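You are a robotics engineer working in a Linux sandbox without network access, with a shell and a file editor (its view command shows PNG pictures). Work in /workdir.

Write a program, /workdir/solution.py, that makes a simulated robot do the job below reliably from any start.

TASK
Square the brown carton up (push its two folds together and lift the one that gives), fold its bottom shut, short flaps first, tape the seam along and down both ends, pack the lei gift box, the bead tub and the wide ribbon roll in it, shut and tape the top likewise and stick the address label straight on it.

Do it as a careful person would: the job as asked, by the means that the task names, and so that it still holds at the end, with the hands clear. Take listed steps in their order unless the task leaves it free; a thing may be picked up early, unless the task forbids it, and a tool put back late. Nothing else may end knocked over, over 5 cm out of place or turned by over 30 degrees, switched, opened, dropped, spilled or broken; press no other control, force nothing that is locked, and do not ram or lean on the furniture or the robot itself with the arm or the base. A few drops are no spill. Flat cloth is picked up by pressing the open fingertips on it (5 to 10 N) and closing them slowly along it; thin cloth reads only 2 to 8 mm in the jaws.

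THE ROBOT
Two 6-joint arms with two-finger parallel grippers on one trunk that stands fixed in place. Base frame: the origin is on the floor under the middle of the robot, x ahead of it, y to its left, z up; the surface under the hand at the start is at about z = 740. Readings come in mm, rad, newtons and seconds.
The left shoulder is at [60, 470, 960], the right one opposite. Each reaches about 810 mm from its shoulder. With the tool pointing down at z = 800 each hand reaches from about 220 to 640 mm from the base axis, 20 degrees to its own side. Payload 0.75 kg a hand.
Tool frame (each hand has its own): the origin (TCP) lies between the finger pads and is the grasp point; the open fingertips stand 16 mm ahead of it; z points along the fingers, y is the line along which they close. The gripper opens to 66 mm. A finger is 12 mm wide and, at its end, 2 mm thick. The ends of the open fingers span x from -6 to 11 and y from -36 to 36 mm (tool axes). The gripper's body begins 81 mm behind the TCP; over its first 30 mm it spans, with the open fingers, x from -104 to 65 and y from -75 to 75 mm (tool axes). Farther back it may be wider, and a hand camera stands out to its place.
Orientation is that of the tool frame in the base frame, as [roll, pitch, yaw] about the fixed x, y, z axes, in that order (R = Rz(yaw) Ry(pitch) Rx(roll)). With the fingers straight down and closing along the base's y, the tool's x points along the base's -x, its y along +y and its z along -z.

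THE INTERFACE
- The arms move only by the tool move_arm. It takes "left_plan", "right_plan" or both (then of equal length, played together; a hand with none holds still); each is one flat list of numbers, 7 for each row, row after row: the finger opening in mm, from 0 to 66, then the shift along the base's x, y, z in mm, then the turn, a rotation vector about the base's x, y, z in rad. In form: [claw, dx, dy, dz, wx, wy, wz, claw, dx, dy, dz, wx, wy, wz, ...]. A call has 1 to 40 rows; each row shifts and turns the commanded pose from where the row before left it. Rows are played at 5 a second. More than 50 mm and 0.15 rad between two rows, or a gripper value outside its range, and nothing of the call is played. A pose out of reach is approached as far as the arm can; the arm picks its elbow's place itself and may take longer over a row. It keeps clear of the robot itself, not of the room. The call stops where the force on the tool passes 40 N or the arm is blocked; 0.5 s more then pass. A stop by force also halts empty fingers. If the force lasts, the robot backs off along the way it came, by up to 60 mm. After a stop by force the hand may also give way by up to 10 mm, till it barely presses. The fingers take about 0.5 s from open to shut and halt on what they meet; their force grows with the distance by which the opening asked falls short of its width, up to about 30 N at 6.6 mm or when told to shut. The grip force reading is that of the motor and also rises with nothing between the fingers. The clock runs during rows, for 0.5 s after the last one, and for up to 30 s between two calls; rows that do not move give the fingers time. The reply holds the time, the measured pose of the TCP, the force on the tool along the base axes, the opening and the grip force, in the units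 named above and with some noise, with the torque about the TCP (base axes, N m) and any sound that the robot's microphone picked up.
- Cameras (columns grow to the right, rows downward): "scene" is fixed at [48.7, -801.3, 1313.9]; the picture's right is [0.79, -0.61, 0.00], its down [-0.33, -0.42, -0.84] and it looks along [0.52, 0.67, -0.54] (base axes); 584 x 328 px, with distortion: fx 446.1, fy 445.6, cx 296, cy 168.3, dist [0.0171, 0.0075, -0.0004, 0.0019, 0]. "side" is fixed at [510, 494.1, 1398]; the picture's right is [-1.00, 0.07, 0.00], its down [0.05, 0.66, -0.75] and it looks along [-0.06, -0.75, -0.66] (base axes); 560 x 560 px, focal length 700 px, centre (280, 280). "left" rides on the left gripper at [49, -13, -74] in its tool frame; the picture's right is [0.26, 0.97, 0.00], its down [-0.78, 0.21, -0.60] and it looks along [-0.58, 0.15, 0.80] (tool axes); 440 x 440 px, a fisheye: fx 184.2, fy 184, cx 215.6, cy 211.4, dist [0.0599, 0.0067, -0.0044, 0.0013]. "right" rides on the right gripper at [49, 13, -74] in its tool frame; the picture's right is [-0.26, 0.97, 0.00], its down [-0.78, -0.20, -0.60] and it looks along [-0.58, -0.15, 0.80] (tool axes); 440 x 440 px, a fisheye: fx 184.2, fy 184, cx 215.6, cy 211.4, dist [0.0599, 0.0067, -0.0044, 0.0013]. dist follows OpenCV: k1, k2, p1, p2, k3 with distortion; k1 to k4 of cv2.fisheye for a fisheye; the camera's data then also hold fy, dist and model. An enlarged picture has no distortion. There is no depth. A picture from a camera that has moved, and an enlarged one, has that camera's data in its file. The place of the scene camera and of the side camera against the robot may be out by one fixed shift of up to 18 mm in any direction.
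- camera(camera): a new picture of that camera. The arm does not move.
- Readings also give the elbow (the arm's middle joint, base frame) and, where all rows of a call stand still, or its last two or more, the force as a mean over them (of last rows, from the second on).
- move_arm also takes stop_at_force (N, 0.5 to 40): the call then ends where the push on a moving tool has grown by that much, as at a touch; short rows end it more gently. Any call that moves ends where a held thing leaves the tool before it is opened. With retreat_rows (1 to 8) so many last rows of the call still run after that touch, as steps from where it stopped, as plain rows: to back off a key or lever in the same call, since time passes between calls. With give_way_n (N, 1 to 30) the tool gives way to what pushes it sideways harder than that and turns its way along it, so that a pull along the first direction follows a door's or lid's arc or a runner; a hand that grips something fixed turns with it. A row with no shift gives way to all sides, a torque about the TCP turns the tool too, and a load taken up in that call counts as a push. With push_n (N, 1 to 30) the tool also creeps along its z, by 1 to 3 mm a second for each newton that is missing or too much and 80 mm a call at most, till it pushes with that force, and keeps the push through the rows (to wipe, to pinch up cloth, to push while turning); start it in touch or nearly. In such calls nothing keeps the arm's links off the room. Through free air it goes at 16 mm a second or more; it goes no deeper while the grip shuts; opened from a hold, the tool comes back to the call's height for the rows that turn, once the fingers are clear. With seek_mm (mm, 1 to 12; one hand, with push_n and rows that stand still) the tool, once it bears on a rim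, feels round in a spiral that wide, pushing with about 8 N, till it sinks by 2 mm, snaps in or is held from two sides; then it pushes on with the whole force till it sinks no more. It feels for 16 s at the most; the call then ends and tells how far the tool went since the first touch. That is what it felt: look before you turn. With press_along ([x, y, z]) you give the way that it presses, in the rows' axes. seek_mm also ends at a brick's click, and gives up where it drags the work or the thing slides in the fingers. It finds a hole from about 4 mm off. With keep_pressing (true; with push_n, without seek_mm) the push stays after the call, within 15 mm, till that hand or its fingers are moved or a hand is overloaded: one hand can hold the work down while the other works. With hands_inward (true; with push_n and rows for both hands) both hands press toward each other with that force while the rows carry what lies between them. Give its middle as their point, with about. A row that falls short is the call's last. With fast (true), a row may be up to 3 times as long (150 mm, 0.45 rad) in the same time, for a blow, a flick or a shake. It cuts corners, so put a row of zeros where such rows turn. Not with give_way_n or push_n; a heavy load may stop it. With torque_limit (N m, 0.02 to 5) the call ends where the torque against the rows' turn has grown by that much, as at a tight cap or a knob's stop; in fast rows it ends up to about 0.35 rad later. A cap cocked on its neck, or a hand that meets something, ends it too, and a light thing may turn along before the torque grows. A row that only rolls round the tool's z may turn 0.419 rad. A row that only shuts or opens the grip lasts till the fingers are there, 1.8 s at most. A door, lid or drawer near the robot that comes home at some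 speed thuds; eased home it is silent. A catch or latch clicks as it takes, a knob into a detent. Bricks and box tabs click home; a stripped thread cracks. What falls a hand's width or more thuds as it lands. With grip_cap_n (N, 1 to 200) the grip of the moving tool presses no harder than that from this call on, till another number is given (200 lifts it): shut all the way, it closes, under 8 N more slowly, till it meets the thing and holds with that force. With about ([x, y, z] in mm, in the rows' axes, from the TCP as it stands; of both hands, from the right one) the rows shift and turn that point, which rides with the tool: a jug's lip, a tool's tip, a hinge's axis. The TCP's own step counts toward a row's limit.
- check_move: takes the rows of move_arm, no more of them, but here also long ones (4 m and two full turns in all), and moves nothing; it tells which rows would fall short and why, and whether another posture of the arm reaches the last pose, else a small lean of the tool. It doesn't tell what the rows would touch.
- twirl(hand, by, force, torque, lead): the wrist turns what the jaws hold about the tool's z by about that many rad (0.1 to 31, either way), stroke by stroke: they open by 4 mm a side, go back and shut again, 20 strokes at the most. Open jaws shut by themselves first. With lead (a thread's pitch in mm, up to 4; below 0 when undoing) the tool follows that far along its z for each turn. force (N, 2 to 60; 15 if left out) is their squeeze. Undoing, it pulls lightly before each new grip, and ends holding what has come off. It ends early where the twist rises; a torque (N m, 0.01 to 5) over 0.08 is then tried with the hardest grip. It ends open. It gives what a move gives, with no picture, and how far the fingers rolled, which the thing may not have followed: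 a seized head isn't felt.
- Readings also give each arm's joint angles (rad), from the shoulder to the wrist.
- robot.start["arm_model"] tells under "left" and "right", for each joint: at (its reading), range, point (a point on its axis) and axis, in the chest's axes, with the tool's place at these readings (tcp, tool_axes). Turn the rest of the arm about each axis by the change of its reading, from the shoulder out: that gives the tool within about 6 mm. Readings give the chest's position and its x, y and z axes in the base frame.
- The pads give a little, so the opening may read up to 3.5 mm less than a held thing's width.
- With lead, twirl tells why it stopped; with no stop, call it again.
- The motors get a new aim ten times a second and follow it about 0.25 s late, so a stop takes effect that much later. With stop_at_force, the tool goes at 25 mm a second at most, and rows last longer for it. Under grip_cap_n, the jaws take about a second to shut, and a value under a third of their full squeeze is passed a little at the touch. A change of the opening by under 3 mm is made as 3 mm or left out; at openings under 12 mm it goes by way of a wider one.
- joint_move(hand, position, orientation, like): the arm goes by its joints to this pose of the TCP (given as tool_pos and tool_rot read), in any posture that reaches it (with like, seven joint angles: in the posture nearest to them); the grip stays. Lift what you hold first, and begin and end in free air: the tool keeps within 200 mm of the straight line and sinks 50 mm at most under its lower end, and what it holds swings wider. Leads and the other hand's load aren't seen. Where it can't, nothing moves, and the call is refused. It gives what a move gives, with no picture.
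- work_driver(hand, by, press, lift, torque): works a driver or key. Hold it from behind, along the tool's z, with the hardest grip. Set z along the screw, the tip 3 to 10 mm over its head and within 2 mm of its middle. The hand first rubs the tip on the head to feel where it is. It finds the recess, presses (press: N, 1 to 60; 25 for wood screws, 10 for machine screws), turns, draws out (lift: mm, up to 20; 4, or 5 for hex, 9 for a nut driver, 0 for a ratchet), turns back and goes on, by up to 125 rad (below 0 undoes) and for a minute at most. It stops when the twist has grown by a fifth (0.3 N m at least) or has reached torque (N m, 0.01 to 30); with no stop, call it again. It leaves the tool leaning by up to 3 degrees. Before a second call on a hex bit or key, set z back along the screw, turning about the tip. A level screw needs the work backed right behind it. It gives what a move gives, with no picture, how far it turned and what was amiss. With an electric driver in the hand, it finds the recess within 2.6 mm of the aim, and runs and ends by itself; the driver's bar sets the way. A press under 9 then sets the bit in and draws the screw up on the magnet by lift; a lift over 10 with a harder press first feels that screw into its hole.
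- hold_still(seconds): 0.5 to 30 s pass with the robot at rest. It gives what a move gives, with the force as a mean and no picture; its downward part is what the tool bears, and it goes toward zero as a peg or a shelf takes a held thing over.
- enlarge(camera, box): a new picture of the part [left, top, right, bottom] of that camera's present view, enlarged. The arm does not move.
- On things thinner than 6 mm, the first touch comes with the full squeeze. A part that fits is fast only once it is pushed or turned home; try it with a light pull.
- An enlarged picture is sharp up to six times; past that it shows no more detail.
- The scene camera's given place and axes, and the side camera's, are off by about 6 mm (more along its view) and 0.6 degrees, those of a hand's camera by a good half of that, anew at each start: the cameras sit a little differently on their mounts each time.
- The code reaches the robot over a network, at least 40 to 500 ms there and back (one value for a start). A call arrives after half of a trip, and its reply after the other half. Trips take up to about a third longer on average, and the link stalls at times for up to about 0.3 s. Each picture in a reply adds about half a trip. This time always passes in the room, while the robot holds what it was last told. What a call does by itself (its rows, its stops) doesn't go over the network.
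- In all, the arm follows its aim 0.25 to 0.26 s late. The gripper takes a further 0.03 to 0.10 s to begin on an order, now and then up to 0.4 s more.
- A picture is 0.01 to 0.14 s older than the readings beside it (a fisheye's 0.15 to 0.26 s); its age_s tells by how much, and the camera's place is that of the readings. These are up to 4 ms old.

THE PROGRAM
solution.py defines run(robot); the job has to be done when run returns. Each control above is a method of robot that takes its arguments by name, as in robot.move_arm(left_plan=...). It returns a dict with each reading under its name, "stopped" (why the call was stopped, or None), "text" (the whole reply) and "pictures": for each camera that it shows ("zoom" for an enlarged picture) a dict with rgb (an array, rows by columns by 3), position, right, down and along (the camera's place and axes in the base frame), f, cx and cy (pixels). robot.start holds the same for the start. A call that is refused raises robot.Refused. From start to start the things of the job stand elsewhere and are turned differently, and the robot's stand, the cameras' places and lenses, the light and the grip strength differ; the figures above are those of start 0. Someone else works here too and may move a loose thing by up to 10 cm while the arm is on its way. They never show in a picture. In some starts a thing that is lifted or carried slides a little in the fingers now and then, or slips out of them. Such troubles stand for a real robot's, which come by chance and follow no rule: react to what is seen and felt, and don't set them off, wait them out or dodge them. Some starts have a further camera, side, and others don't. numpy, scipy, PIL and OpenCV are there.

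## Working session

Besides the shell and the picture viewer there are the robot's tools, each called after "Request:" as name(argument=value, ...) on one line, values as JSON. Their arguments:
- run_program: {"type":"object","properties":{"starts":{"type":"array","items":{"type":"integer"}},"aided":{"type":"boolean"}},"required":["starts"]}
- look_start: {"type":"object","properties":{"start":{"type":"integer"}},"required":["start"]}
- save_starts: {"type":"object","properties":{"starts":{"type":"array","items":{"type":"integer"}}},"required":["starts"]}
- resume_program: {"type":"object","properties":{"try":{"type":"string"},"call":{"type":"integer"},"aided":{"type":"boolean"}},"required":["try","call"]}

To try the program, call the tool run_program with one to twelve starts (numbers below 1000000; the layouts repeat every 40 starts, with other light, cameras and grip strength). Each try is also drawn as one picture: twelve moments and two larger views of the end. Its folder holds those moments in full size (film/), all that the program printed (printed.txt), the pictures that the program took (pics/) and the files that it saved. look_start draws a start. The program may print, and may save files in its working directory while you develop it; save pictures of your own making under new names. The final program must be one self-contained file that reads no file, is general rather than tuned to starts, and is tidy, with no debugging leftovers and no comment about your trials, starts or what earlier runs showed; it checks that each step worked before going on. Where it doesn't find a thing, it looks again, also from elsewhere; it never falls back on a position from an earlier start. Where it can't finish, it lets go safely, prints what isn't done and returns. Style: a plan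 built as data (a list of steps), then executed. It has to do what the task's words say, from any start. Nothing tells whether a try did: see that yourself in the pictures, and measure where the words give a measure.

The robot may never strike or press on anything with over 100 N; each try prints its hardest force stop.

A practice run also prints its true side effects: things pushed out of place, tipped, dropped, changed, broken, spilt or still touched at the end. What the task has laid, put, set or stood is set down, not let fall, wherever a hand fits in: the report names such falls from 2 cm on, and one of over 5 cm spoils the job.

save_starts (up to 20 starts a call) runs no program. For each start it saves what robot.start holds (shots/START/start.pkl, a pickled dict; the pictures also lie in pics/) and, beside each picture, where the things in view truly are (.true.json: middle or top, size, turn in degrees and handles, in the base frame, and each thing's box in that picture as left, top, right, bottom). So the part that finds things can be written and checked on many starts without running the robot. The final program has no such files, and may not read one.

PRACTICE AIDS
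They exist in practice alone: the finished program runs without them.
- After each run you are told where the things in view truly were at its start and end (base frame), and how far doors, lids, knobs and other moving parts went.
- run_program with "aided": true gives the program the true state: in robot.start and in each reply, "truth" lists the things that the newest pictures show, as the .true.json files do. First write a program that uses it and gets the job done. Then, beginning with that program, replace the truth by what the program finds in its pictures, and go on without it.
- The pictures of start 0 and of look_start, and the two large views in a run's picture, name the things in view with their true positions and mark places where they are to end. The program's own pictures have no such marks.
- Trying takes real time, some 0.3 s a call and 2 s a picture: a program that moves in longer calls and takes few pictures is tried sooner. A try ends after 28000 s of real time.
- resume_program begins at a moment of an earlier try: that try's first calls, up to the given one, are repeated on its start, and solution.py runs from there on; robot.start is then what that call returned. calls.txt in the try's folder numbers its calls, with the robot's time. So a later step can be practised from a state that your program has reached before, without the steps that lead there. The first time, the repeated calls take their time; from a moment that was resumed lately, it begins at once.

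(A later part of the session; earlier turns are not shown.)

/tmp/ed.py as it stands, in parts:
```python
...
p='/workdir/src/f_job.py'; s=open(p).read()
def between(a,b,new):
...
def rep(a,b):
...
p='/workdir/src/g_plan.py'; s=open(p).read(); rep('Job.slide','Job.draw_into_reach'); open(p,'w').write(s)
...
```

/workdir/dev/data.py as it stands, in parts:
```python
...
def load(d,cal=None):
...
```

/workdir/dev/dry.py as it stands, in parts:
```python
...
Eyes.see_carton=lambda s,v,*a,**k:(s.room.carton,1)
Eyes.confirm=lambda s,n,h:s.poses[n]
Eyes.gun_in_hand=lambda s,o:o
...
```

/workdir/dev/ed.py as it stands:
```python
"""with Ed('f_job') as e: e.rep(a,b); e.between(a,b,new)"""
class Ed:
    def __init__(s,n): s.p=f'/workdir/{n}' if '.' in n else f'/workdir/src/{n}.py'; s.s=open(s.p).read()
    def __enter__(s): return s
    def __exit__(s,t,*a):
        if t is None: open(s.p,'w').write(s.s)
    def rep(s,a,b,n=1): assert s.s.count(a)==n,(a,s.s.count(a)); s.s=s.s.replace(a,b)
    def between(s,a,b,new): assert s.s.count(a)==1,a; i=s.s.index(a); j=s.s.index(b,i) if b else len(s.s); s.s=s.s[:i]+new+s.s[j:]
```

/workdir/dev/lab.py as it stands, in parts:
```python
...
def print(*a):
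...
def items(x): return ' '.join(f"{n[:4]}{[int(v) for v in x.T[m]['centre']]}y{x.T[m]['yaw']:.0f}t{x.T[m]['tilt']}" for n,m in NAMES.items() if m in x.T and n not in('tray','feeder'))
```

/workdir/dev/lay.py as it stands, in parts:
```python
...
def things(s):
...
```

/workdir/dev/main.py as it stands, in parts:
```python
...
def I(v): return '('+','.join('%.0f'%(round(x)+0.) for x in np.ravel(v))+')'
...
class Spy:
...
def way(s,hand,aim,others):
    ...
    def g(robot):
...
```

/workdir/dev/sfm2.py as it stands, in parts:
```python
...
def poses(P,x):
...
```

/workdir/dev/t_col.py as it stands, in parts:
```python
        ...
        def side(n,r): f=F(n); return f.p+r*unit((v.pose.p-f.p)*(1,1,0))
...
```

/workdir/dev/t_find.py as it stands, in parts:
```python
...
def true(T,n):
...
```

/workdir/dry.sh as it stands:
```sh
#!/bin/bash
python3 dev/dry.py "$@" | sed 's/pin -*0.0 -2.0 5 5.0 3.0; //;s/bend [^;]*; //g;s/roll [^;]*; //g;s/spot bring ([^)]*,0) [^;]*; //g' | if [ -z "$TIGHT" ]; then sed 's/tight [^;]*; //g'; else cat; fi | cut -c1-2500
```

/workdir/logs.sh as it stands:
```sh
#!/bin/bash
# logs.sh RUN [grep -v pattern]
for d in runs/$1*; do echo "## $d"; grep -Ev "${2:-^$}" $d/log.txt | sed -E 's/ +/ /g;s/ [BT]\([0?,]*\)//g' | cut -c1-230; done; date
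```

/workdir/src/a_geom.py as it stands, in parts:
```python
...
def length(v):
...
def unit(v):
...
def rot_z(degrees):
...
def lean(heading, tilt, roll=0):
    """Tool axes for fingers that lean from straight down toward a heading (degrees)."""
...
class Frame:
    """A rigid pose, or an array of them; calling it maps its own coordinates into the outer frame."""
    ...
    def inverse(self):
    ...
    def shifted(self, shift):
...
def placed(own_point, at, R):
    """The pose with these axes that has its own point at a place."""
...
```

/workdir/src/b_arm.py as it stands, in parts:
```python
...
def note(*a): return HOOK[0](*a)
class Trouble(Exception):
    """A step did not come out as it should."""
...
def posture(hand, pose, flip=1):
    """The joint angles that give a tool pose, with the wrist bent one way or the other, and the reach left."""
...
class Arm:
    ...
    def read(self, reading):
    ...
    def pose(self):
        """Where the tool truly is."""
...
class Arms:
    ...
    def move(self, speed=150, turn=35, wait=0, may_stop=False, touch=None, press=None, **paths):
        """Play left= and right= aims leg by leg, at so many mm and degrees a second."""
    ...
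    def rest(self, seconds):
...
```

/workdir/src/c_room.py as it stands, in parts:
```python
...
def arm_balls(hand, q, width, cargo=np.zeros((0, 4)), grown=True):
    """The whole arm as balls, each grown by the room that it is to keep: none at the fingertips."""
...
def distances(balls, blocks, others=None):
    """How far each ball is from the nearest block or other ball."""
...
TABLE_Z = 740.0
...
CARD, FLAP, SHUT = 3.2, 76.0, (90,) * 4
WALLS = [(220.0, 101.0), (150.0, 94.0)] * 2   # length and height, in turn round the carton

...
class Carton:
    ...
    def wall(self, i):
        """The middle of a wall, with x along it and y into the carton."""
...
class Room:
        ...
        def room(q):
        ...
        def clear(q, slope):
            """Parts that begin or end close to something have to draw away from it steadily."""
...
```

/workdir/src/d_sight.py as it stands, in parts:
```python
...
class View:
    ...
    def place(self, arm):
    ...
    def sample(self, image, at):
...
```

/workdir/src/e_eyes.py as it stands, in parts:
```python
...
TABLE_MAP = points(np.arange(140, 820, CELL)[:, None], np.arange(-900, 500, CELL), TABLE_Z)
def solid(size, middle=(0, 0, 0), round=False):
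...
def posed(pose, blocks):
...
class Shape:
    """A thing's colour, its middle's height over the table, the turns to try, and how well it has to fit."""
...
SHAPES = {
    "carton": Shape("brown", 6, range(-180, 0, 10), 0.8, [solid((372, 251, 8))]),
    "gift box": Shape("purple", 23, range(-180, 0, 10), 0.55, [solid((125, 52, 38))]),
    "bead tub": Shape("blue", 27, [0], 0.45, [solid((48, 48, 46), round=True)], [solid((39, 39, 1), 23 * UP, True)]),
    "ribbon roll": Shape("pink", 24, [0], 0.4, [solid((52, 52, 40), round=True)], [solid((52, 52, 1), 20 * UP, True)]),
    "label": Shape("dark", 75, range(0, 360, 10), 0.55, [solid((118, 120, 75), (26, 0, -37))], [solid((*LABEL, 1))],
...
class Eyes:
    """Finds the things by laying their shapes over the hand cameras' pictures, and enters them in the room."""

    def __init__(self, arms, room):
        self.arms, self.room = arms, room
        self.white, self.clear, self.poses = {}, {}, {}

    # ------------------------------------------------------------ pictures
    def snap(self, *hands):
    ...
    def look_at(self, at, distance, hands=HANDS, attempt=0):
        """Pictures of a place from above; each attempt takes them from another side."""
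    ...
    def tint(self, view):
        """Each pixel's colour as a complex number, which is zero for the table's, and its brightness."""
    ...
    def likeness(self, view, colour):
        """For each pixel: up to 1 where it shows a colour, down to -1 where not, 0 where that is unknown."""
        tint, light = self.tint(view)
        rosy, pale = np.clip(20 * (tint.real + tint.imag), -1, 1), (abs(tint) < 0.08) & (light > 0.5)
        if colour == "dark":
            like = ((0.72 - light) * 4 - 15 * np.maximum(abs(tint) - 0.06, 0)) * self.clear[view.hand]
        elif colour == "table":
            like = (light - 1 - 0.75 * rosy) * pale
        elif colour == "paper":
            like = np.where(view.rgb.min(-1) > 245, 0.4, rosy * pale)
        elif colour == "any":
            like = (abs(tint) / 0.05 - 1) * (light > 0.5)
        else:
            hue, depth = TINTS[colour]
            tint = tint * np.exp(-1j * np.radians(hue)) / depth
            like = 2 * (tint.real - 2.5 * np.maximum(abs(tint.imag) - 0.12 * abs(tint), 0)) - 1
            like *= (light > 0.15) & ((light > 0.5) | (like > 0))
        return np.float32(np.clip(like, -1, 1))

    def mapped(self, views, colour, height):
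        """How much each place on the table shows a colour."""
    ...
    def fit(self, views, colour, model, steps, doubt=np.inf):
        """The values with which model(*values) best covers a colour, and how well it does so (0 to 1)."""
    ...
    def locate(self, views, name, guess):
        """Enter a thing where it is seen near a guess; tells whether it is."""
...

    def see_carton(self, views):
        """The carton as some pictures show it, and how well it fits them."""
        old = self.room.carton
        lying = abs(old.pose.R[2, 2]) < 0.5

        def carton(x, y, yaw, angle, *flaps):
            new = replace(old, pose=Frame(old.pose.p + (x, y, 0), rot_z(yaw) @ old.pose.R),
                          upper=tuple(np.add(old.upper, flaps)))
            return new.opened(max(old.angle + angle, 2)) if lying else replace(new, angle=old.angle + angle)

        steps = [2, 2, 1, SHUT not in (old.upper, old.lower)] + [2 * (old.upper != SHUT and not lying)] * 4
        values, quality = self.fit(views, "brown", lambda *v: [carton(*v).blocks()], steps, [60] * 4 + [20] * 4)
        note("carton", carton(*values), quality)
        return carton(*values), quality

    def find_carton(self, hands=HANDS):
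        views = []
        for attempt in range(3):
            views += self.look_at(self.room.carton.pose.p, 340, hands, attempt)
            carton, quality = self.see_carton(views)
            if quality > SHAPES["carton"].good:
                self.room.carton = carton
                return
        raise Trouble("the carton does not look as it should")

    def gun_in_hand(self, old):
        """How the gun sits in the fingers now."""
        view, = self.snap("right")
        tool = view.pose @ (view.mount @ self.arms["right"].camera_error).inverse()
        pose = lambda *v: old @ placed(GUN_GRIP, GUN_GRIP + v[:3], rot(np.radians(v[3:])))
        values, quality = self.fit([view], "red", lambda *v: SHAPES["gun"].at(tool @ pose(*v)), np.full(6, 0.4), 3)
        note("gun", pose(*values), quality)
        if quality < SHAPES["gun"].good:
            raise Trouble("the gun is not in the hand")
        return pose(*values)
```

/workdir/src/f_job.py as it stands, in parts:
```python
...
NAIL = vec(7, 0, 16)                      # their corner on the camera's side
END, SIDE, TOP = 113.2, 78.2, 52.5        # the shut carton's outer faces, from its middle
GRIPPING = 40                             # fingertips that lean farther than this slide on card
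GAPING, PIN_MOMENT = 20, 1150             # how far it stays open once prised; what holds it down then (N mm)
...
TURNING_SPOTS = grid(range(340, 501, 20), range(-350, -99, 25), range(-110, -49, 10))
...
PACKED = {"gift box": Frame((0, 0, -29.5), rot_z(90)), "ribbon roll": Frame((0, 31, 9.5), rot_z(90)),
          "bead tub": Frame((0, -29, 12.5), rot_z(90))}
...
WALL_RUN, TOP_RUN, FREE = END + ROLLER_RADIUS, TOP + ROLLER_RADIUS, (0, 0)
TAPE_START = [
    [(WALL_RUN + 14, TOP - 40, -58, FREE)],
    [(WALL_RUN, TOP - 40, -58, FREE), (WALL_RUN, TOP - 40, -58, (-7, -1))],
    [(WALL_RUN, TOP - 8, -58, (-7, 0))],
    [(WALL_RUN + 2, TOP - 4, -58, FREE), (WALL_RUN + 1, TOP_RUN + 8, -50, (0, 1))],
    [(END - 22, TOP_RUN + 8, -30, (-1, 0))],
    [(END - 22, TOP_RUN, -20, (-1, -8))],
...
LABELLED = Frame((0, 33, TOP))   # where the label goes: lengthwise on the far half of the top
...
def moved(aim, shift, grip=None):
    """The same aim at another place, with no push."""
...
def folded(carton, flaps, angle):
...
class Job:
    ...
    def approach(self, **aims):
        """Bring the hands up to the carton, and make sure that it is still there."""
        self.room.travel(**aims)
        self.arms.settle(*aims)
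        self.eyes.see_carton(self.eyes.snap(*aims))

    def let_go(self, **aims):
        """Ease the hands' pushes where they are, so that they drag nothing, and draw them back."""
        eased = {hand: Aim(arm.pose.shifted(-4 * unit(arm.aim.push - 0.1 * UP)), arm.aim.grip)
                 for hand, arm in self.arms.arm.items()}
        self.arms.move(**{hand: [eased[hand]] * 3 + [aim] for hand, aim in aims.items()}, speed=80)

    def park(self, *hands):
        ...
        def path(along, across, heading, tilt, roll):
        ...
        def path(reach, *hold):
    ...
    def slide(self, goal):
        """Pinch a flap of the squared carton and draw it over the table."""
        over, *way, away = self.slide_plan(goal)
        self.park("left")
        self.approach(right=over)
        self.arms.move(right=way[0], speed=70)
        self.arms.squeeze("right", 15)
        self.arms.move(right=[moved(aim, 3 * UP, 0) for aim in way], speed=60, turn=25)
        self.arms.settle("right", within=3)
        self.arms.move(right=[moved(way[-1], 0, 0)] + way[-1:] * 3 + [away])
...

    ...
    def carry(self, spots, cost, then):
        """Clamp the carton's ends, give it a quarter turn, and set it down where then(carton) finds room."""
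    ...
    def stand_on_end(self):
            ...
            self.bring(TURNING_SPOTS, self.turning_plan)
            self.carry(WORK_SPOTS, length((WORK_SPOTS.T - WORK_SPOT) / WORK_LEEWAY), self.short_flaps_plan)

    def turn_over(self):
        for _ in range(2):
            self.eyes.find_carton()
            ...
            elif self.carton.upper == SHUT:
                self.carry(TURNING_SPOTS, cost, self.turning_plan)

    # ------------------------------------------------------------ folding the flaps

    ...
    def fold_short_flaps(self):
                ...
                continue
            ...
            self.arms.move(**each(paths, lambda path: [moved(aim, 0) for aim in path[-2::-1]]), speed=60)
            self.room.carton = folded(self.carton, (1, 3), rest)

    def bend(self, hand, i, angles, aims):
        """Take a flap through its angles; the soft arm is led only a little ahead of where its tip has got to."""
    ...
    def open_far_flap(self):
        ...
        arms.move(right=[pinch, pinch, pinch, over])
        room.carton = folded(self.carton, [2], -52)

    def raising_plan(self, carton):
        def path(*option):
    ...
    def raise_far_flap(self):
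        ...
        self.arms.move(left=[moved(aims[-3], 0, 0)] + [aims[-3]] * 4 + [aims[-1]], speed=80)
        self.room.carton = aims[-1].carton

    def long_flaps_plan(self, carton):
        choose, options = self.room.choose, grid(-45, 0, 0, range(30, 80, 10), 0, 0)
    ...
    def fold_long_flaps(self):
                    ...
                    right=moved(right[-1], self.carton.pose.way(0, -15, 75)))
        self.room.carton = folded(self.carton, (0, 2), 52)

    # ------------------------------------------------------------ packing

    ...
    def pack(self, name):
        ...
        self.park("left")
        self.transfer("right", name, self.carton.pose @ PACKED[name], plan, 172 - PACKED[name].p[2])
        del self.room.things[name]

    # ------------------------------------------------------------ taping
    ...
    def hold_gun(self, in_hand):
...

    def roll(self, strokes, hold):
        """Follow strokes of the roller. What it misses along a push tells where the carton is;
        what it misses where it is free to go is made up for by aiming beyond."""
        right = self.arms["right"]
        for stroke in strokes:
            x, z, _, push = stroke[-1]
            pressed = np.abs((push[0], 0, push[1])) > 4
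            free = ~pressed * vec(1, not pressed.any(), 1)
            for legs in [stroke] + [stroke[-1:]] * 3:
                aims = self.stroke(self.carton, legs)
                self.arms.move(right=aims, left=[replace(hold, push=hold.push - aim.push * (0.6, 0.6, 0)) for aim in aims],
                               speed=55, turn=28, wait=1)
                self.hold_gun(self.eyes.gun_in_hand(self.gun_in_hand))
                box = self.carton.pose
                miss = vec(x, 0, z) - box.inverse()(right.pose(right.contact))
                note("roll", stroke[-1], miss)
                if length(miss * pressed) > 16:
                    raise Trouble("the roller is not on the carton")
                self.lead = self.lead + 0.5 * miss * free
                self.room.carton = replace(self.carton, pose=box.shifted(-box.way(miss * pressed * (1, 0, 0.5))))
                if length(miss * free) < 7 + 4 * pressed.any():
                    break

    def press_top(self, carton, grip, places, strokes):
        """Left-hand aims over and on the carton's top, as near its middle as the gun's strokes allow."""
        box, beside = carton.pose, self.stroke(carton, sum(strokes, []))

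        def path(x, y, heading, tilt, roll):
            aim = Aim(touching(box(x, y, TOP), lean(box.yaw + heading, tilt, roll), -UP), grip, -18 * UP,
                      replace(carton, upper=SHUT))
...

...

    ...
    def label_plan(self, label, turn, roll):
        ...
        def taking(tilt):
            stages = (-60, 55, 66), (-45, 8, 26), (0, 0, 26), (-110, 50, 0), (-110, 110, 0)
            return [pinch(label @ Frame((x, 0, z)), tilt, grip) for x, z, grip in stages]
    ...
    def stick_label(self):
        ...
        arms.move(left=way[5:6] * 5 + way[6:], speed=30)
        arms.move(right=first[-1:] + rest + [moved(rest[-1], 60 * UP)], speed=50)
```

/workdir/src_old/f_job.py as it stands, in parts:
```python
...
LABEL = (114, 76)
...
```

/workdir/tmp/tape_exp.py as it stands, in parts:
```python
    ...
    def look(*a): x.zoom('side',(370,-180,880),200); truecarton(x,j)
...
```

```bash
cd /workdir && PYTHONPATH=dev python3 - <<'E'
from ed import *
with Ed('f_job') as e:
    e.between("TAPE_START = [","    [(WALL_RUN + 2, TOP - 4",'''TAPE_START = [
    [(WALL_RUN + 14, TOP - 40, -58, FREE)],
    [(WALL_RUN, TOP - 40, -58, FREE), (WALL_RUN, TOP - 40, -58, (-6, 0))],
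    [(WALL_RUN, TOP - 23, -58, (-6, 1))],
    [(WALL_RUN, TOP - 8, -58, (-6, 0))],
''')
    e.between("    def roll(self, strokes, hold):","    def press_top",'''    def roll(self, strokes, hold):
        """Follow strokes of the roller. What it misses along a push tells where the carton is; what it misses
        where it is free to go is made up for by aiming beyond. A stroke that has left the seam is made again."""
        def lifted(x, z, slant, push):
            return (*(x, z) - 6 * unit(push), slant, FREE)

        right = self.arms["right"]
        for stroke in strokes:
            x, z, _, push = end = stroke[-1]
            pressed = np.abs((push[0], 0, push[1])) > 4
            again = [lifted(*end), lifted(*self.rolled[:3], push), self.rolled, end] if pressed.any() else [end]
            for legs in [stroke] + [again] * 3:
                aims = self.stroke(self.carton, legs)
                self.arms.move(right=aims, left=[replace(hold, push=hold.push - aim.push * (0.6, 0.6, 0)) for aim in aims],
                               speed=55, turn=28, wait=1)
                self.hold_gun(self.eyes.gun_in_hand(self.gun_in_hand))
                box = self.carton.pose
                miss = vec(x, 0, z) - box.inverse()(right.pose(right.contact))
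                note("roll", stroke[-1], miss, self.lead)
                if length(miss * pressed) > 16:
                    raise Trouble("the roller is not on the carton")
                lag = box.inverse().way(right.aim.pose(right.contact) - right.pose(right.contact))
                self.lead = self.lead + 0.7 * (lag - self.lead) * ~pressed
                self.room.carton = replace(self.carton, pose=box.shifted(-box.way(miss * pressed * (1, 0, 0.5))))
                if abs(miss[1]) < 7 and length(miss * ~pressed) < 7 + 5 * pressed.any():
                    break
            self.rolled = end

''')
    e.rep('''        self.park("left")
        self.put_back()
''','''        self.park("left")
        self.put_back()
        if not self.eyes.sees_tape():
            raise Trouble("the tape has a gap")
''')
    e.rep('''        self.eyes.see_carton(self.eyes.snap(*aims))
''','''        seen, quality = self.eyes.see_carton(self.eyes.snap(*aims), self.carton)
        ends = [carton.wall(0)((-110, 110), 0, 0) for carton in (seen, self.carton)]
        if quality < 0.6 or length(ends[0] - ends[1]).max() > 22:
            raise Trouble("the carton is not where it was")
''')
    e.rep('END, SIDE, TOP = 113.2, 78.2, 52.5        # the shut carton\'s outer faces, from its middle\n','')
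    e.rep('''    def let_go(self, **aims):''','''    def check_flaps(self, flaps, low, high=120):
        self.eyes.find_carton()
        if not all(low < self.carton.upper[i] < high for i in flaps):
            raise Trouble("a flap has not stayed folded")

    def let_go(self, **aims):''')
    e.rep("            self.room.carton = folded(self.carton, (1, 3), rest)\n","            self.room.carton = folded(self.carton, (1, 3), rest)\n        self.check_flaps((1, 3), 80)\n")
    e.rep("        room.carton = folded(self.carton, [2], -52)\n","        room.carton = folded(self.carton, [2], -52)\n        self.check_flaps([2], -90, -38)\n")
    e.rep("        self.room.carton = aims[-1].carton\n","        self.room.carton = aims[-1].carton\n        self.check_flaps([2], -15)\n")
    e.rep("        self.room.carton = folded(self.carton, (0, 2), 52)\n","        self.room.carton = folded(self.carton, (0, 2), 52)\n        self.check_flaps((0, 2), 38)\n")
    e.rep("self.short_flaps_plan)\n\n    def turn_over","self.short_flaps_plan)\n            self.eyes.find_carton()\n\n    def turn_over")
    e.rep("                self.carry(TURNING_SPOTS, cost, self.turning_plan)\n","                self.carry(TURNING_SPOTS, cost, self.turning_plan)\n        self.eyes.find_carton()\n")
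    e.rep("172 - PACKED[name].p[2])\n","172 - PACKED[name].p[2])\n        self.eyes.locate(self.eyes.snap(\"right\"), name, self.eyes.poses[name])\n")
    e.rep("[moved(rest[-1], 60 * UP)], speed=50)\n","[moved(rest[-1], 60 * UP)], speed=50)\n        self.eyes.sees_label(self.carton.pose @ LABELLED)\n")
with Ed('c_room') as e:
    e.rep("WALLS = [(220.0","END, SIDE, TOP = 113.2, 78.2, 52.5            # the shut carton's outer faces, from its middle\nWALLS = [(220.0")
with Ed('e_eyes') as e:
    e.rep("    def see_carton(self, views):","    def see_carton(self, views, old):")
    e.rep("        old = self.room.carton\n        lying","        lying")
    e.between("    def find_carton(self","    def gun_in_hand",'''    def place_carton(self, views):
        """Enter the carton as it is seen; where it is not as it was left, it is tried turned on the brownest place."""
        old = self.room.carton
        fits = [self.see_carton(views, old)]
        if fits[0][1] < 0.94:
            brown = cv2.blur(self.mapped(views, "brown", old.pose.p[2] - TABLE_Z), (50, 50))
            at = (*TABLE_MAP.reshape(-1, 3)[brown.argmax(), :2], old.pose.p[2])
            fits += [self.see_carton(views, replace(old, pose=Frame(at, rot_z(turn) @ old.pose.R))) for turn in (-55, 0, 55)]
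        carton, quality = max(fits, key=lambda fit: fit[1])
        if quality > SHAPES["carton"].good:
            self.room.carton, self.seen_from = carton, [self.arms[hand].aim for hand in HANDS]
        return quality > SHAPES["carton"].good

    def find_carton(self):
        """Look at the carton, unless the hands have not moved since the last look."""
        views = []
        for attempt in range(3):
            if all(aim is self.arms[hand].aim for aim, hand in zip(self.seen_from, HANDS)):
                return
            views += self.look_at(self.room.carton.pose.p, 340, attempt=attempt)
            if self.place_carton(views[-4:]):
                return
        raise Trouble("the carton does not look as it should")

    def sees_tape(self):
        """Whether the seam, and both ends below it, are everywhere redder than the card on either side."""
        box = self.room.carton.pose
        views = self.look_at(box(-50, 0, 0), 320, ["left"]) + self.look_at(box(230, 0, 0), 280, ["right"])
        self.place_carton(views)
        box, down, across = self.room.carton.pose, vec(12, 26, 40)[:, None], vec(-15, -9, 9, 15, -46, -38, 38, 46)
        faces = [(box(0, across, TOP)[None] + box.way(np.linspace(-102, 102, 14), 0, 0)[:, None], views),
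                 (box(-END, across, TOP - down), views[:1]), (box(END, across, TOP - down), views[1:])]
        redder = []
        for places, some in faces:
            red = np.array([view.sample(cv2.blur(self.tint(view)[0].real, (3, 3)), places) for view in some])
            redder += list(np.max(red[..., :4].mean(-1) - np.median(red[..., 4:], -1), 0))
        note("tape", 1000 * np.array(redder))
        return min(redder) > 0.015

    def sees_label(self, goal):
        """Whether the label lies about straight at a place."""
        label = lambda x, y, yaw: [posed(goal @ Frame((x, y, 0), rot_z(yaw)), [solid((*LABEL, 1))])]
        values, quality = self.fit(self.look_at(goal.p, 240, ["right"]), "white", label, (1, 1, 0.5))
        note("label", values, quality)
        return quality > 0.5

''')
    e.rep("        self.white, self.clear, self.poses = {}, {}, {}\n","        self.white, self.clear, self.poses = {}, {}, {}\n")
    e.rep('''    def __init__(self, arms, room):
        self.arms, self.room''','''    seen_from = None, None   # where the hands were when the carton was last seen

    def __init__(self, arms, room):
        self.arms, self.room''')
    e.rep('''        elif colour == "any":''','''        elif colour == "white":
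            like = -self.likeness(view, "brown") * self.clear[view.hand]
        elif colour == "any":''')
    e.rep('Shape("brown", 6, range(-180, 0, 10), 0.8,','Shape("brown", 6, range(-180, 0, 10), 0.86,')
E
cat >> dev/dry.py <<'E'
E
python3 - <<'E'
s=open('/workdir/dev/dry.py').read()
s=s.replace("Eyes.confirm=","Eyes.sees_tape=lambda s:not(s.look_at(s.room.carton.pose(-50,0,0),320,['left'])+s.look_at(s.room.carton.pose(230,0,0),280,['right']))\nEyes.sees_label=lambda s,g:not s.look_at(g.p,240,['right'])\n_loc=Eyes.locate; Eyes.locate=lambda s,v,*a:_loc(s,v,*a) if v else True\nEyes.confirm=",1)
open('/workdir/dev/dry.py','w').write(s)
E
./logs.sh 111_start25 "tight|spot|bend" | awk '($1>396 && $1<660)||$1>786' | sed 's/q0\./q/' | cut -c1-100 | grep -v " see"; sed -i 's/stages = (-60, 55, 66), (-45, 8, 26), (0, 0, 26), (-110, 50, 0), (-110, 110, 0)/stages = (-55, 40, 66), (-45, 8, 26), (0, 0, 26), (-110, 50, 0), (-110, 100, 0)/' src/f_job.py; TIGHT=1 ./dry.sh 11 27 | cut -c1-1500
```

```text
400 find (375,-176,-53) a92 (90,90,90,90) q97 err(1,1,3,0) a(87) B(1,?,0,1) T(90,92,90,93)
410 appr (374,-174,-53) a92 (90,90,90,90) q98 err(0,3,3,0) a(87) B(1,-1,?,1) T(90,92,90,93)
422 find (364,-225,-79) a90 (90,90,90,90) q96 err(1,-2,0,3) a(87) B(1,-1,?,1) T(90,91,90,93)
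431 appr (364,-225,-80) a90 (90,90,90,90) q97 err(1,-2,0,2) a(87) B(1,-1,?,1) T(90,91,90,93)
443 find (356,-228,-80) a90 (2,-1,-1,6) q97 err(-2,0,0,-1) a(88) B(1,-1,0,1) T(?,90,90,92)
448 appr (359,-234,-78) a90 (3,-3,-2,-6) q98 err(2,-9,0,1) a(88) B(1,-1,0,1) T(?,90,90,92)
456 find (381,-181,-52) a90 (3,1,1,1) q97 err(3,0,0,2) a(88) B(1,-1,0,1) T(?,90,90,91)
463 appr (378,-176,-53) a90 (1,-8,0,6) q98 err(-2,6,0,1) a(88) B(1,-1,0,1) T(90,?,90,91)
475 == 9 pack the lei gift box t1054 02:15
480 find (384,-180,-53) a90 (1,1,-53,3) q97 err(2,0,0,0) a(88) B(1,-1,-55,1) T(90,?,90,90)
484 appr (386,-181,-53) a90 (1,-8,-49,-2) q98 err(4,-2,0,0) a(88) B(1,-1,-55,1) T(?,90,90,90)
492 find (399,-219,-54) a90 (0,1,-52,2) q97 err(1,1,0,-1) a(88) B(0,-1,-55,1) T(90,?,90,90)
496 gift box (406,147) (-76) q86 err(-4,5,0,1,0)
514 gift box (296,-60) (-90) q88 err(-3,1,0,1,0)
528 == 10 pack the ribbon roll t1173 02:17
532 find (399,-219,-54) a90 (1,1,-52,2) q95 err(1,1,0,-1) a(88) B(0,-1,-55,1) T(90,?,90,90)
536 ribbon roll (340,92) (0) q80 err(-4,3,0,0,0)
548 == 11 pack the bead tub t1216 02:18
552 find (399,-218,-54) a90 (1,-1,-52,3) q94 err(1,1,0,-1) a(88) B(0,-1,-55,1) T(90,?,90,90)
556 bead tub (326,173) (0) q87 err(-3,4,0,0,0)
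573 bead tub (296,-18) (-60) q80 err(-3,2,0,0,0)
586 == 12 fold the top's short flaps t1289 02:19
590 find (399,-218,-54) a90 (0,-1,-52,3) q94 err(1,1,0,-1) a(88) B(0,-1,-55,1) T(90,?,90,90)
598 appr (402,-219,-51) a90 (-1,-1,-53,1) q99 err(5,-2,0,2) a(88) B(0,-1,-55,1) T(?,90,90,90)
608 find (399,-219,-53) a90 (0,49,-54,49) q96 err(2,1,0,0) a(88) B(0,48,-55,51) T(90,?,90,90)
614 appr (399,-220,-53) a90 (5,48,-54,51) q96 err(1,0,0,0) a(88) B(0,48,-55,51) T(90,90,?,90)
615 STOP stopped in row 30 (left hand): the held thing left the tool; the commanded pose is now the 
616 STOP stopped in row 3 (right hand): the held thing left the tool; the commanded pose is now the 
619 == 13 turn the far flap up again t1364 02:20
623 find (399,-220,-54) a90 (0,92,-56,92) q93 err(2,1,0,-1) a(88) B(0,93,-55,92) T(?,90,90,90)
629 appr (400,-220,-54) a90 (-1,92,-53,92) q93 err(3,0,0,-1) a(88) B(0,93,-55,92) T(90,?,?,90)
635 == 14 fold the top's long flaps t1400 02:21
639 find (390,-215,-57) a90 (1,92,6,92) q93 err(1,0,0,1) a(88) B(0,93,6,92) T(?,90,90,90)
648 appr (391,-212,-57) a90 (-5,92,7,91) q97 err(2,3,0,1) a(88) B(0,93,6,92) T(90,90,90,90)
658 == 15 tape the top t1448 02:22
787 == 16 stick the label on t1648 02:27
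791 find (389,-200,-55) a90 (90,90,90,90) q97 err(1,0,3,-1) a(88) B(90,93,90,92) T(90,?,90,90)
795 label (546,108) (3) q79 err(-1,6,0,1,0)
814 == 17 put the tape gun back t1717 02:29
818 gun (439,-683) (0) q94 err(8,2,0,0,0)
826 gun (442,-540) (11) q95 err(7,3,0,1,0)
826 == 18 take the hands away t1742 02:29
827 END t1746 02:29
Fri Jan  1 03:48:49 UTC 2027
#### 11
[1] [2] spot bring (455,-270,-105,1) s0.0 1s; tight pin_plan left (95,1) 1 (29,10,0,17); tight inside_plan left (95,70,52,50) 1 (37,14,-2,1); [3] spot bring (460,-275,-80,1) s2.6 1s; spot carry (340,-210,-59) s2.5 10s; [4] [5] [6] tight carry_plan left (40,0,180,9) -1 (177,25,18,0); [7] spot carry (380,-275,-70) s4.5 4s; spot carry (380,-275,-70) s4.0 1s; tight carry_plan left (20,-20,90,9) -1 (90,19,3,-5); tight carry_plan right (20,-20,90,9) 1 (76,83,0,8); near to left ['carry', 'approach'] {'gift box': (15, 35)}; [8] spot bring (390,-200,-53,1) s0.9 23s; [9] tight transfer_plan right (99,12,20,0) 1 (36,14,8,0); tight transfer_plan right (99,12,20,0) 1 (36,14,8,0); [10] tight transfer_plan right (60,16,0,0) 1 (-2,15,-5,6); tight transfer_plan right (60,16,0,0) 1 (-2,15,-5,6); [11] tight transfer_plan right (165,-16,0,0) 1 (23,51,5,-4); tight transfer_plan right (165,-16,0,0) 1 (23,51,5,-4); [12] [13] [14] tight long_flaps_plan right (-40,0,0,60,60,0) -1 (378,12,11,1); [15] [16] {'label_plan:838le0': (18, (-108, '(-15,90)')), 'label_plan:838le2': (3, (-104, '(-25,90)')), 'label_plan:838le3': (1, (-104, '(-25,-90)'))}; TROUBLE there is no free place on the table ['stick_label:850', 'spot:80', 'best_spot:230']; ABORT; 
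#### 27
[1] [2] spot bring (460,-140,-102,1) s1.4 13s; [3] spot bring (400,-100,-70,1) s0.2 3s; spot carry (380,-150,-62) s1.3 6s; [4] [5] spot bring (360,-200,-56,1) s2.4 11s; [6] tight carry_plan right (40,0,30,-9) 1 (83,88,-1,16); [7] spot carry (360,-175,-80) s1.0 3s; spot carry (380,-175,-80) s0.5 1s; [8] tight opening_plan left (-50,-60,-75,40,40,240) 1 (5,23,1,0); [9] tight transfer_plan right (90,12,20,0) 1 (57,18,13,0); tight transfer_plan right (90,12,20,0) 1 (57,18,13,0); [10] tight transfer_plan left (270,20,0,0) 1 (142,8,26,2); [11] tight transfer_plan right (-45,-4,0,180) 1 (77,39,18,2); tight transfer_plan left (0,30,0,0) 1 (176,-4,29,5); tight transfer_plan right (-45,-4,0,180) 1 (77,39,18,2); [12] [13] spot bring (390,-190,-53,1) s0.0 1s; [14] [15] [16] spot stick_label (10,90) s1.1 0s; [17] [18] END t1317 03:50; 
```

```bash
cd /workdir && cat > tmp/t.py <<'E'
import sys; sys.path.insert(0,'/workdir/dev')
from main import *
import json
j,r=pickle.load(open('tmp/lay11.pkl','rb')); label=j.eyes.poses['label']; print(label.p,label.yaw)
for turn in (-20,-10,0):
  for tilt in (46,55,64):
    o=[]
    for x,z,g in (-55, 40, 66), (-45, 8, 26), (0, 0, 26), (-110, 50, 0), (-110, 100, 0):
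        P=label@Frame((x,0,z))@placed(TIP,vec(-43,0,0),lean(turn,tilt,90)); q,s=posture('left',P); b=arm_balls('left',q,g)
        D={n:distances(b,k).min() for n,k in j.room.things.items() if k and n!='label'}; n=min(D,key=D.get)
        o.append(I(np.degrees(q[[1,2,4]]))+'r%d %s%d'%(s,n[:3],D[n]))
    print(turn,tilt,*o)
L=[]
for s in range(40):
    import glob
    for f in glob.glob(f'shots/{s}/pics/*.true.json'):
        T=json.load(open(f)); T=T if isinstance(T,list) else T.get('things',[])
        t=[t for t in T if t['name']=='address label']
        if t: L.append('%d:'%s+I([*t[0]['centre'][:2],t[0]['yaw']+90])); break
print(*L)
E
python3 tmp/t.py
```

```text
[525.8  12.6 815. ] 31.802437829115753
-20 46 (62,36,76)r14 rob32 (64,39,73)r17 rob29 (63,42,68)r21 rob25 (68,22,85)r2 rob32 (69,12,92)r-3 rob32
-20 55 (62,40,75)r19 rob33 (65,42,72)r21 rob30 (64,46,67)r27 bea21 (68,28,83)r6 rob34 (67,20,88)r1 rob34
-20 64 (64,42,76)r22 rob33 (67,43,74)r22 gif26 (66,47,69)r29 bea8 (70,30,84)r8 rob34 (66,27,86)r6 rob36
-10 46 (74,12,92)r-12 rob25 (77,12,89)r-9 rob23 (78,12,86)r-4 rob18 (73,12,96)r-24 rob30 (69,12,99)r-30 rob31
-10 55 (77,12,92)r-11 rob27 (80,12,89)r-9 rob26 (80,12,85)r-3 rob21 (76,12,96)r-24 rob31 (71,12,99)r-28 rob32
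-10 64 (79,12,92)r-11 rob29 (82,12,90)r-10 rob27 (83,12,86)r-3 bea18 (78,12,97)r-25 rob33 (74,12,99)r-27 rob33
0 46 (74,12,99)r-39 rob24 (77,12,96)r-36 rob23 (78,12,93)r-31 rob18 (74,12,103)r-50 rob30 (69,12,106)r-56 rob31
0 55 (77,12,99)r-41 rob26 (80,12,97)r-39 rob26 (80,12,93)r-33 rob21 (76,12,104)r-54 rob31 (72,12,106)r-58 rob32
0 64 (79,12,100)r-44 rob28 (82,12,98)r-44 bea24 (83,12,94)r-37 bea15 (78,12,105)r-58 rob32 (74,12,107)r-60 rob32
0:(539,20,0) 1:(549,123,5) 2:(539,120,0) 3:(605,178,17) 4:(526,146,13) 5:(596,155,16) 6:(549,78,-5) 7:(551,183,-17) 8:(503,145,1) 9:(508,86,18) 10:(524,61,-14) 11:(528,13,30) 12:(634,91,4) 13:(562,-22,-8) 14:(584,51,-8) 15:(589,95,10) 16:(626,151,-9) 17:(539,120,0) 18:(572,158,18) 19:(546,106,37) 20:(502,163,4) 21:(570,138,-14) 22:(560,62,20) 23:(514,70,13) 24:(569,97,20) 25:(546,100,2) 26:(552,188,-7) 27:(531,171,28) 28:(546,129,31) 29:(520,204,7) 30:(611,129,23) 31:(555,121,19) 32:(555,154,-10) 33:(537,118,1) 34:(549,131,-22) 35:(554,129,19) 36:(577,149,-11) 37:(535,173,20) 38:(546,133,20) 39:(489,20,0)
```

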